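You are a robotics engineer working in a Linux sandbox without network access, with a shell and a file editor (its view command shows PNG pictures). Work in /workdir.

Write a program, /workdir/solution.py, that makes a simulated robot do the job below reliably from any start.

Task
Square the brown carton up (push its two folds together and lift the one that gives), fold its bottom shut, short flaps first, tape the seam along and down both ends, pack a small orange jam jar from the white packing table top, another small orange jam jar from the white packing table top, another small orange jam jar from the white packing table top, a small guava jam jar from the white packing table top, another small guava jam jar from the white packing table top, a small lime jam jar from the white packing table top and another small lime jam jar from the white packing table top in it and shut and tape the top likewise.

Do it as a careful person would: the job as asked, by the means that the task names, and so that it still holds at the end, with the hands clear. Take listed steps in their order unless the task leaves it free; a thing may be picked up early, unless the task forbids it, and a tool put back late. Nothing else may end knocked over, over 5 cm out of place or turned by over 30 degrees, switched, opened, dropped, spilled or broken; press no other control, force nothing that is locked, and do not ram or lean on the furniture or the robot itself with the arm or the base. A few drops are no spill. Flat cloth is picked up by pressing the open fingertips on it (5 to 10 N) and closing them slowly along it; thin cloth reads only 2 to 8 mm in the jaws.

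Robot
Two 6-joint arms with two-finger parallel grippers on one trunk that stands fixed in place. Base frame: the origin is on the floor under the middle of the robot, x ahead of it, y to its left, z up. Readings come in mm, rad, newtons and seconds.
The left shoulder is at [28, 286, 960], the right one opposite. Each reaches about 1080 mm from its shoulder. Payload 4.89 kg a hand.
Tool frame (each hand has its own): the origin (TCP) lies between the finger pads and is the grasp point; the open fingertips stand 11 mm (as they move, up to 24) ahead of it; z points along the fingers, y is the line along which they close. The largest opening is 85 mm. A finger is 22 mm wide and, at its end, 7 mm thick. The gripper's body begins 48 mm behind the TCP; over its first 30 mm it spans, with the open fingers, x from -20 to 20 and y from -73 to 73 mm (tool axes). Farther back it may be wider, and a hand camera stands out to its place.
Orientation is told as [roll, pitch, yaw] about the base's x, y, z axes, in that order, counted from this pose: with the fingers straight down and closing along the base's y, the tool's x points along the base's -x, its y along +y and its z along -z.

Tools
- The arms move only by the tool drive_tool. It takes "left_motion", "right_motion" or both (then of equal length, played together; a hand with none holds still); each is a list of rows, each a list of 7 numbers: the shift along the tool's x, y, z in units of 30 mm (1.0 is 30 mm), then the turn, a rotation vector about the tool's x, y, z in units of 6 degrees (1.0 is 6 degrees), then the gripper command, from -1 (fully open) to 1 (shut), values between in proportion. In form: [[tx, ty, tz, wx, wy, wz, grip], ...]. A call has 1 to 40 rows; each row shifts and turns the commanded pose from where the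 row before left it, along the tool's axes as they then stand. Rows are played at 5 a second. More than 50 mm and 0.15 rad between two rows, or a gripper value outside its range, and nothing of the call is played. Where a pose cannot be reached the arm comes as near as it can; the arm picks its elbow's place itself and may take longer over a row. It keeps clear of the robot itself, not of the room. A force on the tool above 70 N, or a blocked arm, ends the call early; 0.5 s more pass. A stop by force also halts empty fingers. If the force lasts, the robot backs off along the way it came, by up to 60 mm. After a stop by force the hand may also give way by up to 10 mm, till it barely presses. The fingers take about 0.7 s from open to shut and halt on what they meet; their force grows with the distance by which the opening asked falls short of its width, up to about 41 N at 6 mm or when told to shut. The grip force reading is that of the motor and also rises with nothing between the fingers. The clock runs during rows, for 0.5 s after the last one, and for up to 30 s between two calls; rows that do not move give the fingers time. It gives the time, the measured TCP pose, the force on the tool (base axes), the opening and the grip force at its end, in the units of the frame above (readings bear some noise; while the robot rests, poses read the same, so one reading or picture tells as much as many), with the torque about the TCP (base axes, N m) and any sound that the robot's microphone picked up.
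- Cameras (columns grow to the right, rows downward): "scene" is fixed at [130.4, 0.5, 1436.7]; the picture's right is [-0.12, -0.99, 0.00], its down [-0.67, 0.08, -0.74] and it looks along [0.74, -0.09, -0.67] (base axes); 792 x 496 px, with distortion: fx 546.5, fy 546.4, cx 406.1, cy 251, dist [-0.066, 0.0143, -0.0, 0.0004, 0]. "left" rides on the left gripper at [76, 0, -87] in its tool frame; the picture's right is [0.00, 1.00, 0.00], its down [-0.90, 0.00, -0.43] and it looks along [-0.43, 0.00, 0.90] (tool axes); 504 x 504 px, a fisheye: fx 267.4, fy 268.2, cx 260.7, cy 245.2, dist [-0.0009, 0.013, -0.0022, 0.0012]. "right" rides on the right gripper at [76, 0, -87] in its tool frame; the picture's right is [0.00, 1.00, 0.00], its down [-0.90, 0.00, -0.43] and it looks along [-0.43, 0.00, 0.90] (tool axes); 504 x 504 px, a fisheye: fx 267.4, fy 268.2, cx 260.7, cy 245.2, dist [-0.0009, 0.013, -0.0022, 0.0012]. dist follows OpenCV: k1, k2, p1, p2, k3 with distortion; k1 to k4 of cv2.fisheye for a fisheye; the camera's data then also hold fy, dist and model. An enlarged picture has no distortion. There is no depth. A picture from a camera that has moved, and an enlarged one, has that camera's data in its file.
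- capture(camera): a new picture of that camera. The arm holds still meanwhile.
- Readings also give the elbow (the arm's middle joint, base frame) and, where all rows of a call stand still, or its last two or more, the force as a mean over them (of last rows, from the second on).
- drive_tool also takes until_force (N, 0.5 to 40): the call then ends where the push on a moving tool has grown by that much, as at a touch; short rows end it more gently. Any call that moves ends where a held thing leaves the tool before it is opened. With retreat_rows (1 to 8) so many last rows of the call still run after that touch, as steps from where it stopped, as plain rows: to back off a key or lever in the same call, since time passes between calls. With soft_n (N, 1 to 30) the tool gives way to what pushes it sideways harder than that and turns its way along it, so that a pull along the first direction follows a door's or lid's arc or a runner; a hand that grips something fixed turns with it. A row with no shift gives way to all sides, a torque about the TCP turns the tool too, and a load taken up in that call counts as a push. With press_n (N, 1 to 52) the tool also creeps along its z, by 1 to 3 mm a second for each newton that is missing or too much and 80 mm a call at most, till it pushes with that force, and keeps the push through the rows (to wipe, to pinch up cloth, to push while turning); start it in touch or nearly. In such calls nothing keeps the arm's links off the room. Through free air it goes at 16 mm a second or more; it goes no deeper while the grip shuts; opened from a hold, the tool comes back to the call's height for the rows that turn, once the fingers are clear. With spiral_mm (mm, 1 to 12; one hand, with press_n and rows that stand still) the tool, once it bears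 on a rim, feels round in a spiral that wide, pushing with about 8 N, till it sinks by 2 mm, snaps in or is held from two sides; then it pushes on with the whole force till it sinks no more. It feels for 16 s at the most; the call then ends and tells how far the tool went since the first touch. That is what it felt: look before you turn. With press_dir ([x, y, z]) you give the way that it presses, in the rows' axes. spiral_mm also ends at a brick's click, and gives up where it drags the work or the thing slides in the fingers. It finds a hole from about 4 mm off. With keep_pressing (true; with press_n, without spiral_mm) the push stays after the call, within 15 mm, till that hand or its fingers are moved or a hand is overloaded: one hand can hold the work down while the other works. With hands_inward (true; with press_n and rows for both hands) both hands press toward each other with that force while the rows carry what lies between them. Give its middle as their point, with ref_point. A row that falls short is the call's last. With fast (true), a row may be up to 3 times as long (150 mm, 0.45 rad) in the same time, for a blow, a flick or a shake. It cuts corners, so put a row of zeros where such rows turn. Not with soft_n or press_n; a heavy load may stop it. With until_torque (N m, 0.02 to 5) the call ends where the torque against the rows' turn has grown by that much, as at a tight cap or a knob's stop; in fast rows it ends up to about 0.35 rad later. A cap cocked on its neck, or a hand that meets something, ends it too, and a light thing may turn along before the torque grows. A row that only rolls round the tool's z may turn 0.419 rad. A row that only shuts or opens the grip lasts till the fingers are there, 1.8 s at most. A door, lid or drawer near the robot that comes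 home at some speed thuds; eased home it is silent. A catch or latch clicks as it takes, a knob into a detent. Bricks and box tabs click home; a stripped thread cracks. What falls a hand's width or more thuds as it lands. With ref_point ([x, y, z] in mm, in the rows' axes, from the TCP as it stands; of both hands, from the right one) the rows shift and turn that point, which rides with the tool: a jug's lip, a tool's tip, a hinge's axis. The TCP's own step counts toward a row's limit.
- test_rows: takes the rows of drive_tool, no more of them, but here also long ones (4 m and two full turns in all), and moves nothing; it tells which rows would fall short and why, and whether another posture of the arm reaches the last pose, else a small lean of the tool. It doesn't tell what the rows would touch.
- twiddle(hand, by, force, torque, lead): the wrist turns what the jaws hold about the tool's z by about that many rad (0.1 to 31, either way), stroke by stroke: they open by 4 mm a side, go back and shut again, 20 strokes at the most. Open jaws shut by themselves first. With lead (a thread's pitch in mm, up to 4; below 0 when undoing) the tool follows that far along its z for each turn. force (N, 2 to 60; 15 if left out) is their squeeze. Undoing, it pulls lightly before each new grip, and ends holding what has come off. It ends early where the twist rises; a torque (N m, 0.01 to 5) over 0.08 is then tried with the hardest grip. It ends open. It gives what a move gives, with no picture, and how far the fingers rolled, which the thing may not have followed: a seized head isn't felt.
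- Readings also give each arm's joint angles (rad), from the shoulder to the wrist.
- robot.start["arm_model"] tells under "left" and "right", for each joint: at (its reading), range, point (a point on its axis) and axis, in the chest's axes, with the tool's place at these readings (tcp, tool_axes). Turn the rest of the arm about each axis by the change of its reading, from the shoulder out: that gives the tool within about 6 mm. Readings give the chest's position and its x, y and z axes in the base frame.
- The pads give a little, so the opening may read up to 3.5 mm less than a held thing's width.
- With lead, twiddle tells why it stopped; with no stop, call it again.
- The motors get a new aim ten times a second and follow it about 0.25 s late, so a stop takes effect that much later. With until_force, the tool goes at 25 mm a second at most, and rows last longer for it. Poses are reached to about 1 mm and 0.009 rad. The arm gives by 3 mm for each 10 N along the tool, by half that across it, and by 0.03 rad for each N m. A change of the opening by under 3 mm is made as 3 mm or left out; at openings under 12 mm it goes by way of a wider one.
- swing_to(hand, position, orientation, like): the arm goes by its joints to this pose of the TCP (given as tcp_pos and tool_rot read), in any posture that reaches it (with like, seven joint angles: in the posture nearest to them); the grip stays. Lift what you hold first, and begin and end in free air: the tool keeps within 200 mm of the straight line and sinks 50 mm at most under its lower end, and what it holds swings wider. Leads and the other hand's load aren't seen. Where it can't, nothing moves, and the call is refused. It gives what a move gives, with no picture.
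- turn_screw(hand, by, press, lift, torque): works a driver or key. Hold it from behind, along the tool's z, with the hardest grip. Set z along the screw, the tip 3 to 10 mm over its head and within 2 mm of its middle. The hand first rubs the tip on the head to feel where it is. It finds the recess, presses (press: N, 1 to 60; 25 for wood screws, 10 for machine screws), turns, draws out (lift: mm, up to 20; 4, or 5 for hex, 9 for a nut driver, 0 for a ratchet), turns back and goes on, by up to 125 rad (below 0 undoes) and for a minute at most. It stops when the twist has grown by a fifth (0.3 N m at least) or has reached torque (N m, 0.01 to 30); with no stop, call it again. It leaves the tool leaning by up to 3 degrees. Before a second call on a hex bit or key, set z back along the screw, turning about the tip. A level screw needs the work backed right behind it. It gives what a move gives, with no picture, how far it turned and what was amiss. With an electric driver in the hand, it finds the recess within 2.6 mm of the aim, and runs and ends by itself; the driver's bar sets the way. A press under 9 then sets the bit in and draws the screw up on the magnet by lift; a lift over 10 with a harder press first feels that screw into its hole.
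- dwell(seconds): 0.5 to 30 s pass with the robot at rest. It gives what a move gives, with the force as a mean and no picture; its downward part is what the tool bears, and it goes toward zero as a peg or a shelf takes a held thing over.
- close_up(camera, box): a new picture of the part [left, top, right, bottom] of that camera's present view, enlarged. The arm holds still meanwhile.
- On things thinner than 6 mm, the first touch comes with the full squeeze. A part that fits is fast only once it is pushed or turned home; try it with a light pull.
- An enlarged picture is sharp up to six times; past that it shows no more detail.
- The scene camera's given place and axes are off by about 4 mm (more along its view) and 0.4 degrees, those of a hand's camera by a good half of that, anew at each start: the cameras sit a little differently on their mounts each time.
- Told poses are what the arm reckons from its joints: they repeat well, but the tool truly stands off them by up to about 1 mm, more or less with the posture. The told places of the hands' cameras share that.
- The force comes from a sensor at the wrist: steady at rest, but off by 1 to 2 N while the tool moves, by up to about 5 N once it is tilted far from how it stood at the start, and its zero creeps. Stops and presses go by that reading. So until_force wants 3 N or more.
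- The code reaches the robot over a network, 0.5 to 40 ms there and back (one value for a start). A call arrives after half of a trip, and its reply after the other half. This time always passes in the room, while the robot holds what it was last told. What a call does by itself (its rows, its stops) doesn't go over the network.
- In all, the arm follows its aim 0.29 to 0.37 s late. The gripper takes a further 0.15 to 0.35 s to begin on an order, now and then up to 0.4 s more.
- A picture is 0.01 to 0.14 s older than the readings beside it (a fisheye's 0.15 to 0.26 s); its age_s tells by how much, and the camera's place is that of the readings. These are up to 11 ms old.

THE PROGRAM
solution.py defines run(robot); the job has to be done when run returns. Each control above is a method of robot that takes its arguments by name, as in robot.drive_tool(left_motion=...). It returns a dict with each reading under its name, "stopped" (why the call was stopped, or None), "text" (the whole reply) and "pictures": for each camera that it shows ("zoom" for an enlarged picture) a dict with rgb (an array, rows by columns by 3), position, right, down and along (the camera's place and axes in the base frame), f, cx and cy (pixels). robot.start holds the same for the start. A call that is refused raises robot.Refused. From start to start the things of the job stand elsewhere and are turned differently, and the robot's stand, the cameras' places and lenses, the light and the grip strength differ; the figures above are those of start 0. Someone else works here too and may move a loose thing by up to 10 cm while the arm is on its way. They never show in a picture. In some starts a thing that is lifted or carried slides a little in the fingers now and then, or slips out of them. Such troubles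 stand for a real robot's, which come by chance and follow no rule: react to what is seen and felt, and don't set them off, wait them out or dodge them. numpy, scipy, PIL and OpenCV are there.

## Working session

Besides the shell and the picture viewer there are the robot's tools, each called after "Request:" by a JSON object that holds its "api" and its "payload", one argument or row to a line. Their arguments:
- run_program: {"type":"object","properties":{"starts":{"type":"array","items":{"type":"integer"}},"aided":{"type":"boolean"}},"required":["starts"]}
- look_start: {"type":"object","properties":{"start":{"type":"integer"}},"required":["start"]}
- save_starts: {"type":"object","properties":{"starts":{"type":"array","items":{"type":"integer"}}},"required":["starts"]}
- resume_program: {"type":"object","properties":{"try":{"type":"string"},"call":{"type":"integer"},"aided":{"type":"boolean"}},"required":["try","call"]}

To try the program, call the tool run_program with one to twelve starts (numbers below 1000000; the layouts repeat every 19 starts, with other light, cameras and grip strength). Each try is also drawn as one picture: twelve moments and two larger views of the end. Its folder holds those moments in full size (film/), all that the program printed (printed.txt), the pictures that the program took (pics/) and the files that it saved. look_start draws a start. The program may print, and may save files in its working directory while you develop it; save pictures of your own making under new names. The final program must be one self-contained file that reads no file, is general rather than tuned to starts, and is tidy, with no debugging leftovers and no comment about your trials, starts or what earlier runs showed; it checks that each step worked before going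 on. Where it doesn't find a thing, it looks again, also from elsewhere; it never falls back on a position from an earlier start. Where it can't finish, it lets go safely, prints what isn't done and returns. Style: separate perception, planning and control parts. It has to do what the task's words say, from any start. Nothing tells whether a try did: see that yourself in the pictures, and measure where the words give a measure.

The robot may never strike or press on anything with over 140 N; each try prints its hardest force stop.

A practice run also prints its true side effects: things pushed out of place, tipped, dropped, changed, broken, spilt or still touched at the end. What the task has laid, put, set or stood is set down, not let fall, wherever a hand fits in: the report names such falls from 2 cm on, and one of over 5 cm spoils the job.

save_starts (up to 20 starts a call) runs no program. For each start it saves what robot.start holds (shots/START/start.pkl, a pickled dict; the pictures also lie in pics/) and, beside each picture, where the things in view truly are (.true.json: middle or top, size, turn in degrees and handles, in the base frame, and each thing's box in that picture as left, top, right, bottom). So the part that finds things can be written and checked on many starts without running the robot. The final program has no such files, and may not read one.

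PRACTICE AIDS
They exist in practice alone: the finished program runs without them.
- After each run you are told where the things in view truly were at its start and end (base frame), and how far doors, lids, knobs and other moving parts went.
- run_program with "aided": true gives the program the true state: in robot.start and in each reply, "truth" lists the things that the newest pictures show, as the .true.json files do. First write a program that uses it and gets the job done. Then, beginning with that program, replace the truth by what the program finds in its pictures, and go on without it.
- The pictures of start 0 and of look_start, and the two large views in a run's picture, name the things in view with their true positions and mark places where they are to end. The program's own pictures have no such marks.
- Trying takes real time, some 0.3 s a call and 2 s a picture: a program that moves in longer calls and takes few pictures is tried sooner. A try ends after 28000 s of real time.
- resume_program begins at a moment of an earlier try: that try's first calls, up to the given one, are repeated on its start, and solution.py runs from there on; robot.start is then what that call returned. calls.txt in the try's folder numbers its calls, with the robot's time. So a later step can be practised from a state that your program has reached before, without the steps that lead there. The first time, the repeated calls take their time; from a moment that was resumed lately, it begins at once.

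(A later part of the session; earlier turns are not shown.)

```bash
cd /workdir && ls && wc -l src/* && cat build
```

```text
build
dev
dr
fallback_053.py
go
lg
lq
mont.py
mz
pics
runs
shots
solution.py
src
src_ctx10
src_ctx11
src_ctx12
src_ctx8
start0
view
     6 src/head.txt
   113 src/p0_geometry.py
   117 src/p1_model.py
   202 src/p2_room.py
   141 src/p3_things.py
   407 src/p4_plans.py
   228 src/p4b_layout.py
   265 src/p5a_views.py
   303 src/p5b_find.py
   135 src/p5c_scene.py
   161 src/p6_control.py
   108 src/p6b_mover.py
   552 src/p7_job.py
  2738 total
#!/bin/bash
# writes the self-contained solution.py from src/
cd /workdir
{ cat src/head.txt; cat src/p*.py; } > solution.py
python -c "import solution" && wc -l solution.py
```

```bash
cd /workdir && cat go dr && cat src/head.txt
```

```text
#!/bin/bash
# [F=faults] go until [rundir call]  -> writes the dev stub
if [ -n "$2" ]; then R=",resume=('$2',$3)"; fi
cat > /workdir/solution.py <<P
import sys; sys.path.insert(0,'/workdir/dev')
from final import *
def run(robot): DevJob(robot$R,faults='$F').go($1)
P
#!/bin/bash
# dr "args for cpu 1" "args for cpu 2"
cd /workdir; export OMP_NUM_THREADS=1 OPENBLAS_NUM_THREADS=1
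timeout 560 python dev/dry.py $1 > /tmp/d1.txt 2>&1 &
timeout 560 python dev/dry.py $2 > /tmp/d2.txt 2>&1; wait
cat /tmp/d1.txt /tmp/d2.txt | sed "s/'take a jar: -[0-9] r jars -[0-9]',\? \?//g; s/| retries \[\] //; s/| tight \[\] //; s/| moves {}//" | cut -c1-${W:-330}
"""Square a flat carton up, fold and tape its bottom, pack seven jam jars in it, and fold and tape its top.

The parts, in order: geometry and models; planning (room, motions, layout); perception; control; the job.
Nothing is taken for granted about where things are: the table is found first, and its frame is the work frame.
"""
```

```bash
cd /workdir && cp -r src src_ctx13 && cat src/p7_job.py
```

```text
# ----------------------------------------------------------------------------
# The job: its steps, each with its check
# ----------------------------------------------------------------------------

class Job:
    TRIES = 4
    FIRM, VAGUE = (1.0, 1, 1, 1, 1), (8.0, 12, 12, 12, 12)     # how well the corner and the upper flaps are known

    def __init__(self, hands):
        self.hands, self.room = hands, Room(hands.chest())
        self.scene, self.mover, self.layout = Scene(hands, self.room), Mover(hands, self.room), Layout(self.room)
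        self.outcomes = []            # how the carton may be left if the step at hand breaks off
        self.site = None              # where the standing carton has room to be worked on
        self.gun_home = None          # where the gun belongs, for as long as it is away from there
        self.kind = self.grip = None  # the kind of the jar taken last; the grip on it, or on the gun
        self.strips = 0               # how many have been begun on the seam at hand

    def steps(self):
        return [('find the things', self.survey),
                ('square the carton up', self.square),
                ('stand the carton bottom up', self.stand),
                ('fold the bottom shut and tape it', self.close),
                ('turn the carton over', self.turn_over),
                ('open the top flaps', self.spread),
                *[(f'pack jar {i + 1} ({kind})', functools.partial(self.pack, kind, slot))
                  for i, (kind, slot) in enumerate(zip(JAR_ORDER, JAR_SLOTS))],
                ('fold the top shut and tape it', self.close),
                ('leave the tape gun in its place', self.tidy)]

    def persist(self, step):
        """Do a step; after a mishap, get the hands free, look how things stand and do it again."""
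        self.outcomes, self.strips = [], 0
        for attempt in range(self.TRIES + 1):
            try:
                if attempt and step != self.survey:
                    self.let_go()
                    self.observe(*self.outcomes, loose=self.VAGUE)
                return step()
            except Trouble as trouble:
                if attempt == self.TRIES:
                    raise
                self.report(trouble)

    def report(self, trouble):
        print(f'Trying again, as {trouble}.')

    def let_go(self):
        """Put down what the hands hold, and draw them back."""
        hands = self.hands
        if 'left' in hands.held and not hands.held['left']:
            hands.move({'left': shift(z=-40) @ hands.aim('left')}, until_force=6)
            hands.release('left', 40)
        self.mover.withdraw(self.scene.carton.top[2, 3])
        if 'left' in hands.held:
            self.return_gun()
        if 'right' in hands.held:
            self.set_aside()

    # Looking

    def survey(self):
        """Find the table from high up, then the things on it; its height by touch, and how the cameras sit."""
        scene = self.scene
        views = self.find_table()
        scene.survey(views, 20)
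        for left, right, roll in (((260, 180), (620, 190), 120), ((150, 200), (500, 200), -240)):
            views += self.look({'left': vec(*left, 0), 'right': vec(*right, 30)}, roll=roll)
            scene.survey(views, 20)
        scene.reframe(shift(z=self.feel_table(barest_spots(views))), views)
        views = scene.calibrate(views, scene.survey(views, 0.01))
        doubts = scene.survey(views, 0.01)
        for left, right in (((350, 200), (650, 280)), ((120, 120), (560, 100)), ((200, 300), (450, 300))):
            if doubts:
                views = views[-2:] + self.look({'left': vec(*left, 0), 'right': vec(*right, 30)})
                doubts = scene.survey(views, 0.01)
        if doubts:
            raise Trouble(f'these are not found: {", ".join(doubts)}')

    def look(self, targets, **how):
        """Views of these points, one from each hand that is named."""
        self.mover.look(targets, **how)
        return [self.scene.view(h) for h in targets]

    def find_table(self):
        """Returns the views in which it was found."""
        scene, hands = self.scene, self.hands
        scene.start_afresh()
        views = [scene.view(camera) for camera in ('scene', *HANDS)]
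        hands.move({h: shift(z=max(350 - hands.aim(h)[2, 3], 0)) @ hands.aim(h) for h in HANDS})
        for left, right in (((680, 150), (620, -330)), ((550, 400), (700, -100)), ((600, -100), (450, -550))):
            views += self.look({'left': vec(*left, 0), 'right': vec(*right, 0)}, distance=500)
            if scene.find_table(views):
                return views
        raise Trouble('the packing table is not found')

    def feel_table(self, spots):
        """The height of the table's top."""
        plan = self.mover.begin([plan for h in HANDS for plan in feel_plans(h, spots)], 'feel the table')
        if not self.hands.play(plan, 'lower', 'touch'):
            raise Trouble('the table is not felt')
        (hand,) = plan.gaps
        height = self.hands.pose(hand)[2, 3] - tip_length(self.hands.gap(hand))
        self.hands.play(plan, 'leave')
        return height

    def observe(self, *guesses, loose=FIRM, free=HANDS):
        """Look at the carton with the hands that are free, from elsewhere too if it is like none of the guesses."""
        guesses, views = guesses or [self.scene.carton], []
        self.scene.update(carton=guesses[0])
        self.room.solids['carton'] = [solid for guess in guesses for solid in guess.solids()]
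        for off, least in (((0, 0, 0), CERTAIN), ((60, 60, 60), CERTAIN), ((-60, -40, 100), SURE)):
            views += self.look(dict.fromkeys(free, guesses[0].middle[:3, 3] + off))
            if self.scene.see_carton(views, guesses, loose, least):
                self.scene.see_jars(views)
                self.outcomes = [] if free == HANDS else self.outcomes
                return views
        raise Trouble('the carton is not found as it should be')

    def approach(self, plans, what):
        """Bring the hands to the start of a step on the carton; if it has been moved meanwhile, plan anew."""
        doubted = None
        for _ in range(self.TRIES):
            place, plan = self.scene.carton.place, self.mover.begin(plans(self.scene.carton), what)
            if self.scene.carton_stayed([self.scene.view(camera) for camera in (*plan.gaps, 'scene')]):
                return plan
            if doubted is not None and apart(doubted, place) < 6:
                return plan
            doubted = place
            self.observe()
        raise Trouble('the carton does not stay in its place')

    # Squaring and standing the carton

    def square(self):
        hands = self.hands
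        if self.scene.carton.corner > 70:
            return
        if self.scene.carton.corner < 12:
            self.slide_clear()
        plan = self.approach(lambda carton: square_plans(carton.place, carton.corner), 'square the carton')
        flat, slack = self.scene.carton, 0.0
        hands.play(plan, 'lower', 'beside')
        if flat.corner < 12:
            if not hands.play(plan, 'touch'):
                raise Trouble('the folds are not felt')
            slack = (inv(flat.place) @ (plan.notes['on'] - hands.aim('right')))[0, 3]
        squared = flat.but(place=plan.notes['end'], corner=84)
        self.outcomes = [flat, squared, flat.but(corner=15), flat.but(place=blend(flat.place, squared.place, 0.5), corner=35)]
        hands.play(square_plan(flat.place, flat.corner, plan.notes['spins'], slack), 'push', 'open', 'bend', 'leave')
        self.observe(squared, loose=(8, 2, 2, 2, 2))
        if self.scene.carton.corner <= 70:
            raise Trouble('the carton does not stay open')

    def slide_clear(self):
        """Slide the flat carton to where the hands have room at both its folds."""
        goal, margin = self.layout.squaring_place(self.scene.carton.place)
        if goal is None:
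            raise Trouble('there is no room to square the carton')
        for _ in range(self.TRIES):
            if self.room.best(square_plans(self.scene.carton.place))[1] > margin - 4:
                return
            self.hands.play(self.approach(lambda carton: slide_plans(carton.place, goal), 'slide the carton'))
            self.observe(self.scene.carton.but(place=goal))

    def stand(self):
        hands, carton = self.hands, self.scene.carton
        place, _ = self.layout.bottom_place(carton.lying, carton.corner, self.scene.gun)
        if place is None:
            raise Trouble('there is no room to fold the bottom')
        self.site = place
        if carton.pitch is not None and apart(carton.place, place) < 20:
            return
        plan = self.approach(lambda c: self.layout.standing(c.lying, place, c.corner)[:1], 'stand the carton')
        hands.play(plan, 'reach')
        if not hands.take('left', (1, 9)):
            hands.release('left', 50)
            raise Trouble('the flap is not in the hand')
        standing, midway = Carton(place, 0, STANDING_CORNER), blend(carton.place, place, 0.5)
        self.outcomes = [carton, standing, standing.but(place=midway), carton.but(place=midway), carton.but(place=place)]
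        hands.play(plan, 'turn', 'set')
        hands.release('left', 40)
        hands.play(plan, 'leave')
        self.observe(standing, loose=(5, 3, 3, 3, 3))
        if apart(self.scene.carton.place, place) > 40:
            raise Trouble('the carton does not stand where it should')

    def restore(self):
        """If the carton has been moved off its site, bring it back, as long as its upper flaps are still straight."""
        carton = self.scene.carton
        if apart(carton.place, self.site) > 40 and np.abs(carton.upper).max() < 20:
            bring = self.turn_over if carton.lower == SHUT else self.stand
            bring()

    # Folding and taping

    def close(self):
        """Fold the upper flaps and tape them; a strip that does not look or sound whole gets another over it."""
        self.restore()
        if self.scene.gun is None:
            self.find_gun()
        holder = self.fold()
        top, pressing = self.scene.carton.top, self.hands.aim('right')
        self.take_gun(self.layout.gun_grip(top, self.scene.gun, holder))
        if not np.allclose(self.hands.aim('right'), pressing):
            self.hands.move({'right': pressing}, speed=20)
        heard = self.lay_tape(top, holder)
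        self.hands.play(holder, 'leave')
        self.return_gun()
        seen = self.look_at_tape()
        if not (seen and heard or seen and self.strips > 1 or heard and self.strips > 2):
            raise Trouble('the tape does not run from end to end')

    def look_at_tape(self):
        """Tells whether it shows along the seam and on both ends."""
        views = self.observe(*self.outcomes, loose=(1, 1, 1, 4, 4))
        if min(self.scene.carton.upper[2:]) < 80:
            raise Trouble('the flaps do not stay shut')
        top = self.scene.carton.top
        ends = {h: apply(top, vec(side * OUTSIDE[0], 0, -20)) for h, side in zip(HANDS, (1, -1))}
        return shows_tape(views + self.look(ends, sources={h: 2 * end - top[:3, 3] for h, end in ends.items()}), top)

    def expect(self, upper):
        """Note how the upper flaps would come to rest if the hands left them now, unless tape holds them."""
        self.outcomes = [self.scene.carton.but(upper=angles) for angles in [SHUT] * bool(self.strips) + [upper]]

    def fold(self):
        """Fold the upper flaps, the short ones first; the right hand stays on the long ones. Returns its plan."""
        hands, mover, scene = self.hands, self.mover, self.scene
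        opened = max(0.0, -min(scene.carton.upper)) if scene.carton.lower == SHUT else 0.0
        short, (right, left) = None, scene.carton.upper[2:]
        if left < 30:
            short = self.approach(lambda carton: short_flap_plans(carton.top, opened), 'fold the short flaps')
            self.expect((60, 60, right, left))
            hands.play(short, 'lower', 'fold', 'bridge', 'leave')
            self.observe(scene.carton.but(upper=(97, 97, right, left)), loose=(3, 1, 1, 4, 4), free=['left'])
        press = mover.begin(left_flap_plans(scene.carton.top, opened), 'fold the left flap', bool(short))
        hands.play(press, 'lower', 'fold')
        self.feel_flap('left', -10)
        hands.play(press, 'press')
        self.feel_flap('left', 4)
        self.expect((*SPRUNG[:2], right, SPRUNG[3]))
        if short:
            hands.play(short, 'release')
        scene.update(carton=scene.carton.but(upper=(90, 90, right, 90)))
        holder = mover.begin(right_flap_plans(scene.carton.top, opened), 'fold the right flap', True)
        self.expect(SPRUNG)
        hands.play(holder, 'lower', 'fold', 'hold')
        hands.play(press, 'leave')
        self.feel_flap('right', 3)
        self.observe(scene.carton.but(upper=SHUT, corner=89), loose=(2, 1, 1, 1, 1), free=['left'])
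        return holder

    def feel_flap(self, hand, least):
        """A shut flap pushes the hand up with some newtons: with more it is jammed, with less it has been missed."""
        if not least < self.hands.force(hand)[2] < 28:
            raise Trouble('a long flap does not feel shut')

    def find_gun(self):
        """Look for the gun: round where it was last known, then round where it lay at first."""
        scene = self.scene
        last = shift(*self.hands.lost.pop('left')[:2]) if 'left' in self.hands.lost else scene.gun
        for guess in filter(lambda g: g is not None, (last, self.gun_home, shift(150, 200), shift(330, 200))):
            if scene.see_gun(self.look({'left': guess[:3, 3]}), guess, (160, 160, 180)):
                return
        raise Trouble('the gun is not found')

    def take_gun(self, grip):
        scene = self.scene
        for _ in range(self.TRIES):
            expected = scene.gun
            self.mover.begin([gun_plan(expected, grip)], 'take the gun', True)
            try:
                if not scene.see_gun([scene.view('left')], expected):
                    self.find_gun()
                elif apart(scene.gun, expected) < 15 and self.lift_gun(grip):
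                    return
            except Dropped:
                self.hands.move({'left': shift(z=60) @ self.hands.aim('left')})
                self.find_gun()
        raise Trouble('the gun is not in the hand')

    def lift_gun(self, grip):
        """Tells whether it is in the hand."""
        hands, scene, plan = self.hands, self.scene, gun_plan(self.scene.gun, grip)
        hands.move(plan.start)
        if not hands.play(plan, 'reach') and hands.take('left', (19, 26), carried(grip, GUN_PARTS)):
            self.gun_home, self.grip = scene.gun if self.gun_home is None else self.gun_home, grip
            scene.update(gun=None)
            hands.play(plan, 'lift')
            return True
        hands.release('left', 55)
        hands.move(plan.start)
        return False

    def measure_gun(self):
        """Find how the gun sits in the hand now."""
        grip, sure = find_gun_in_hand(self.scene.view('left'), self.hands.pose('left'), self.grip)
        if sure >= SURE:
            self.grip, self.hands.held['left'] = grip, carried(grip, GUN_PARTS)
        return sure >= SURE

    def return_gun(self):
        hands, home = self.hands, self.gun_home
        self.mover.travel({'left': shift(z=60) @ home @ self.grip})
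        self.measure_gun()
        hands.move({'left': [shift(z=60) @ home @ self.grip, shift(z=14) @ home @ self.grip]}, speed=80)
        hands.move({'left': shift(z=-8) @ home @ self.grip}, speed=15, until_force=3)
        hands.release('left', 55)
        self.scene.update(gun=home)
        hands.move({'left': hands.aim('left') @ shift(z=-90)})
        if self.scene.see_gun([self.scene.view('left')], home) and apart(self.scene.gun, home) < 30:
            self.gun_home = None

    def tidy(self):
        """Take the gun to its place once more, unless it has been seen there."""
        if self.gun_home is not None:
            self.find_gun()
        if self.gun_home is not None and apart(self.scene.gun, self.gun_home) > 30:
            self.take_gun(self.room.best(gun_plan(self.scene.gun, grip) for grip in GUN_GRIPS)[0].notes['grip'])
            self.return_gun()
            if self.gun_home is not None:
                raise Trouble('the gun does not lie in its place')

    def lay_tape(self, top, holder):
        """One strip from the near wall to the far one; tells whether it was heard to stick on both and to be cut."""
        hands = self.hands
        hands.play(self.mover.begin([tape_plan(top, drooped(self.grip, 3)).until('near')], 'tape', True), 'back')
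        if not self.measure_gun():
            raise Trouble('the gun does not sit well in the hand')
        hands.play(tape_plan(top, self.grip), 'near')
        free, hands.heard, self.strips = hands.force('left'), '', self.strips + 1
        self.expect(SPRUNG)
        inward = self.press_roller(top, 'on', free)
        hands.play(tape_plan(inward @ top, self.grip), 'up')
        began = hands.heard.count('rip') > 1
        top = self.press_roller(inward @ top, 'top', free) @ top
        hands.play(tape_plan(inward @ top, self.grip), 'join')
        hands.play(holder, 'aside')
        hands.play(tape_plan(top, self.grip), 'along', 'over')
        hands.heard = ''
        plan = tape_plan(self.press_roller(top, 'round', hands.force('left')) @ top, self.grip)
        hands.play(plan, 'down')
        for tilt in CUT_TILTS:
            if 'snap' not in hands.heard:
                hands.play(plan, f'cut {tilt}')
        hands.play(plan, 'leave')
        return began and 'rip' in hands.heard and 'snap' in hands.heard

    def press_roller(self, top, stroke, free):
        """Set the roller's push on one face right by feel; returns the shift of top with which the plans give that push.

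        The push grows until the tape is heard to stick, but not once the gun begins to pry the jaws open."""
        hands, (tilt, normal, wanted) = self.hands, ROLLER_PUSHES[stroke]
        outward, gap, depth, most = top[:3, :3] @ (normal[0], 0, normal[1]), hands.gap('left'), 0.0, wanted + 1.5
        for attempt in range(self.TRIES + 1):
            hands.play(tape_plan(pose(-depth * outward) @ top, self.grip), stroke)
            lack, stuck = wanted - (hands.force('left') - free) @ outward, 'rip' in hands.heard
            if not stuck and lack < 0.6:
                lack += most - wanted
            if attempt == self.TRIES or lack > -1.5 and (lack < 0.6 + 0.5 * stuck or hands.gap('left') > gap + 1):
                break
            depth += np.clip(lack * (roller_give(tilt, normal) @ normal), -4, 4)
        return pose(-depth * outward)

    # Turning the carton over and opening its top

    def turn_over(self):
        goal, _ = self.layout.top_place(self.scene.gun, [place for _, place in self.scene.jars])
        if goal is None:
            raise Trouble('there is no room to pack the carton')
        self.site = goal
        for _ in range(2 * self.TRIES):
            carton = self.scene.carton
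            if carton.lower == SHUT and apart(carton.place, goal) < 15:
                return
            carry = self.layout.turning(carton.place, 180 if carton.lower == SHUT else carton.pitch, goal)
            if carry is None:
                break
            plan = self.approach(lambda c: self.layout.carrying(Carry(c.place, carry.goal, carry.pitches))[:1], 'carry the carton')
            pitch, midway = carry.pitches[1], blend(carry.start, carry.goal, 0.5)
            after = Carton(carry.goal, lower=SHUT) if abs(pitch) == 180 else Carton(carry.goal, pitch, upper=SHUT)
            self.outcomes = [carton, after, after.but(place=midway), carton.but(place=midway)]
            self.hands.play(plan)
            self.observe(after)
        raise Trouble('there is no room to turn the carton over')

    def spread(self):
        self.restore()
        for pair in SPREAD_PAIRS:
            def narrow():
                return max(angle for flap, angle in zip(FLAPS, self.scene.carton.upper) if flap in pair) > -35

            if narrow():
                upper = [-SPREAD_REST if flap in pair else angle for flap, angle in zip(FLAPS, self.scene.carton.upper)]
                plan = self.approach(lambda carton: spread_plans(carton.top, pair), 'open the top flaps')
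                self.outcomes = [self.scene.carton.but(upper=tuple(upper)), self.scene.carton]
                self.hands.play(plan)
                self.observe(*self.outcomes, loose=(1, 8, 8, 8, 8))
            if narrow():
                raise Trouble('the top flaps do not stay open')

    # Packing

    def pack(self, kind, slot):
        hands, scene = self.hands, self.scene
        if 'right' in hands.lost and not self.retrieve():
            return
        self.take_jar(kind)
        if self.grip[2, 2] > -0.99:
            self.take_jar(kind, self.set_aside())
        self.grip = JAR_UPRIGHT
        self.mover.begin(pack_plans(scene.carton.top, slot), 'pack a jar')
        self.observe(loose=(1, 4, 4, 4, 4), free=['left'])
        self.measure_jar()
        plan = self.mover.begin(pack_plans(scene.carton.top, slot, self.grip), 'pack a jar')
        self.set_down(plan)
        foot = plan.notes['foot'][:3, 3]
        if not scene.shows_jar(scene.view('right'), foot):
            hands.lost['right'] = foot
            raise Trouble('the jar is not seen in its place')

    def take_jar(self, kind, near=None):
        """Take a standing jar of this kind, the one nearest to near if that is given."""
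        hands, mover, scene = self.hands, self.mover, self.scene
        sought = itertools.cycle(((620, 190), (450, 280), (680, 330), (300, 200), (560, 80)))
        missed = []

        def misses(place):
            return sum(np.linalg.norm(place - other) < 12 for other in missed)

        for _ in range(3 * self.TRIES):
            source = self.room.arms['right'].place if near is None else near
            places = sorted((p for k, p in scene.jars if k == kind), key=lambda p: np.linalg.norm(p - source))
            places = [p for p in places if misses(p) < 2]
            if not places:
                self.look_for_jars(vec(*next(sought), 30))
                continue
            place, plan, margin = self.layout.easiest_pick(places if near is None else places[:1], [p for _, p in scene.jars],
                                                           heading(hands.aim('right') @ turn(DOWN)))
            if margin < mover.LEAST:
                raise Trouble('there is no room to take a jar')
            mover.begin([plan.until('start')], 'take a jar')
            seen = [jar for jar in scene.see_jars([scene.view('right')]) if np.linalg.norm(jar[1] - place) < 12]
            seen += [(kind, place)] * misses(place)           # a jar that leans shows from farther off only
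            scene.forget(place)
            if seen and seen[0][0] == kind:
                plan = pick_plan(shift(*seen[0][1]), **plan.notes)
                if self.room.margin(plan) < min(margin - 3, -2):
                    scene.update(jars=scene.jars + seen[:1])
                    continue
                if self.pick(kind, plan):
                    return
            missed.append(place)
            self.look_for_jars(place)
        self.kind, hands.lost['right'] = kind, missed[-1] if missed else vec(*next(sought), 0)
        raise Trouble(f'no standing {kind} jar could be taken')

    def look_for_jars(self, target):
        self.scene.see_jars(self.look({'right': target}))

    def pick(self, kind, plan):
        """Tells whether the jar is in the hand."""
        hands = self.hands
        hands.move(plan.start)
        if not hands.play(plan, 'reach') and hands.take('right', (36, 45), jar_parts(plan.notes['grip'])):
            self.kind, self.grip = kind, plan.notes['grip']
            hands.play(plan, 'lift')
            return True
        hands.release('right', 64)
        hands.move(plan.start)
        return False

    def measure_jar(self):
        """Find where the upright jar hangs in the hand now."""
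        grip, sure = find_jar_in_hand(self.scene.view('right'), self.hands.pose('right'), JAR_UPRIGHT)
        if sure >= SURE and grip[2, 2] > -cos(10):
            self.grip = grip
            raise Trouble('the jar has turned in the hand')
        if sure >= SURE:
            self.grip = shift(*(20 * UP - apply(JAR_UPRIGHT @ inv(grip), 20 * UP))) @ JAR_UPRIGHT

    def set_down(self, plan):
        """Lower the held jar and let go of it, unless it meets something on the way."""
        hands = self.hands
        hands.play(plan, 'lower', 'set')
        if hands.pose('right')[2, 3] > plan.notes['at'][2, 3] + 12:
            hands.move(plan.start)
            raise Trouble('the jar has met something')
        hands.release('right', 49)
        hands.play(plan, 'leave')

    def set_aside(self):
        """Put the held jar on a free spot of the table, standing if that can be done; returns the spot."""
        plan = self.mover.begin(self.layout.jar_spot(self.grip, self.hands.aim('right')[:3, 3]), 'set a jar aside')
        self.set_down(plan)
        foot = plan.notes['foot']
        if foot[2, 2] > 0.5:
            self.scene.update(jars=self.scene.jars + [(self.kind, foot[:3, 3])])
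        else:
            self.hands.lost['right'] = foot[:3, 3]
        return foot[:3, 3]

    def retrieve(self):
        """Find the jar that has left the hand and have it stand on the table; tells False if it is in the carton."""
        hands, mover, scene = self.hands, self.mover, self.scene
        for _ in range(self.TRIES):
            foot = self.find_lost_jar(hands.lost['right'] * (1, 1, 0))
            if foot is None or foot[2, 2] > 0.5:
                del hands.lost['right']
                scene.update(jars=scene.jars + ([] if foot is None else [(self.kind, foot[:3, 3])]))
                return foot is not None
            hands.lost['right'] = foot[:3, 3]
            righting = self.room.best(lying_pick_plans(foot, RIGHTING))[1] > 0
            grip = mover.begin(lying_pick_plans(foot, RIGHTING + RELAYING * (not righting)), 'take a lying jar').notes['grip']
            seen = scene.see_loose_jar(scene.view('right'), foot[:3, 3], 70)
            foot = foot if seen is None else seen
            if np.linalg.norm((foot @ grip - hands.aim('right') @ shift(z=70)) * (50, 50, 50, 1)) < 25:
                if self.pick(self.kind, pick_plan(foot, grip)):
                    del hands.lost['right']
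                    self.set_aside()
                if 'right' not in hands.lost:
                    return True
        raise Trouble('the jar that slipped could not be stood up')

    def find_lost_jar(self, near):
        """The frame of its foot; None if it left the hand over the carton and is nowhere on the table."""
        scene = self.scene
        over = (np.abs(apply(inv(scene.carton.place), near)[:2]) < OUTSIDE).all()
        scene.forget(near)
        for target, reach in ((near, 130), (vec(600, 200, 0), 230), (vec(350, 200, 0), 230)):
            foot = scene.see_loose_jar(*self.look({'right': target}), target, reach)
            if foot is not None:
                return foot
        if not over:
            raise Trouble('the jar that slipped is not found')
        return None


def run(robot):
    job = Job(Hands(robot))
    steps = job.steps()
    for i, (_, step) in enumerate(steps):
        try:
            job.persist(step)
        except Exception as trouble:
                job.let_go()
            print(f'Given up, as {trouble}. Not done: {"; ".join(name for name, _ in steps[i:])}.')
            return
    print('The carton is packed and taped.')
```

```bash
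cd /workdir && ./dr "0 2 4 6 8 10 12" "1 3 5 7 9 11 13"
```

```text
0: (340,108,85) (340,109,95) DONE robot 681s cpu 23s ends [0.49, 0.48, 0.48, 0.48] 
2: (400,118,105) (310,118,105) DONE robot 671s cpu 28s ends [0.48, 0.48, 0.48, 0.48] 
4: (400,129,95) (310,118,105) DONE robot 667s cpu 36s 2:13s ends [0.3, 0.48, 0.48, 0.48] | tight ['square the carton: 2 l gun 2'] 
6: (370,108,95) (310,138,105) DONE robot 695s cpu 32s ends [0.49, 0.48, 0.48, 0.48] 
8: (280,228,110) (280,236,126) DONE robot 637s cpu 45s 2:15s 4:17s ends [0.49, 0.3, 0.48, 0.3] 
10: (430,118,105) (340,118,105) DONE robot 668s cpu 38s 4:16s ends [0.48, 0.48, 0.48, 0.48] 
12: (340,138,105) (280,138,105) DONE robot 662s cpu 32s 2:14s ends [0.48, 0.48, 0.48, 0.48] 
1: (310,129,95) (310,129,95) DONE robot 591s cpu 17s ends [0.48, 0.48, 0.48, 0.48] 
3: (400,108,85) (310,128,95) DONE robot 694s cpu 26s ends [0.3, 0.48, 0.48, 0.48] 
5: (370,118,105) (310,138,105) DONE robot 651s cpu 34s 4:15s ends [0.48, 0.48, 0.48, 0.48] 
7: (370,109,95) (310,129,95) DONE robot 668s cpu 24s ends [0.48, 0.48, 0.48, 0.48] | tight ['square the carton: -5 l gun -5'] 
9: (400,138,105) (340,138,105) DONE robot 623s cpu 40s 2:22s ends [0.48, 0.48, 0.48, 0.48] | tight ['carry the carton: 3 l self 3'] 
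11: (400,138,105) (310,138,105) DONE robot 624s cpu 30s 2:15s ends [0.48, 0.48, 0.48, 0.48] 
13: (267,233,108) (268,245,127) DONE robot 613s cpu 46s 2:15s 4:19s ends [0.41, 0.3, 0.48, 0.3] 
```

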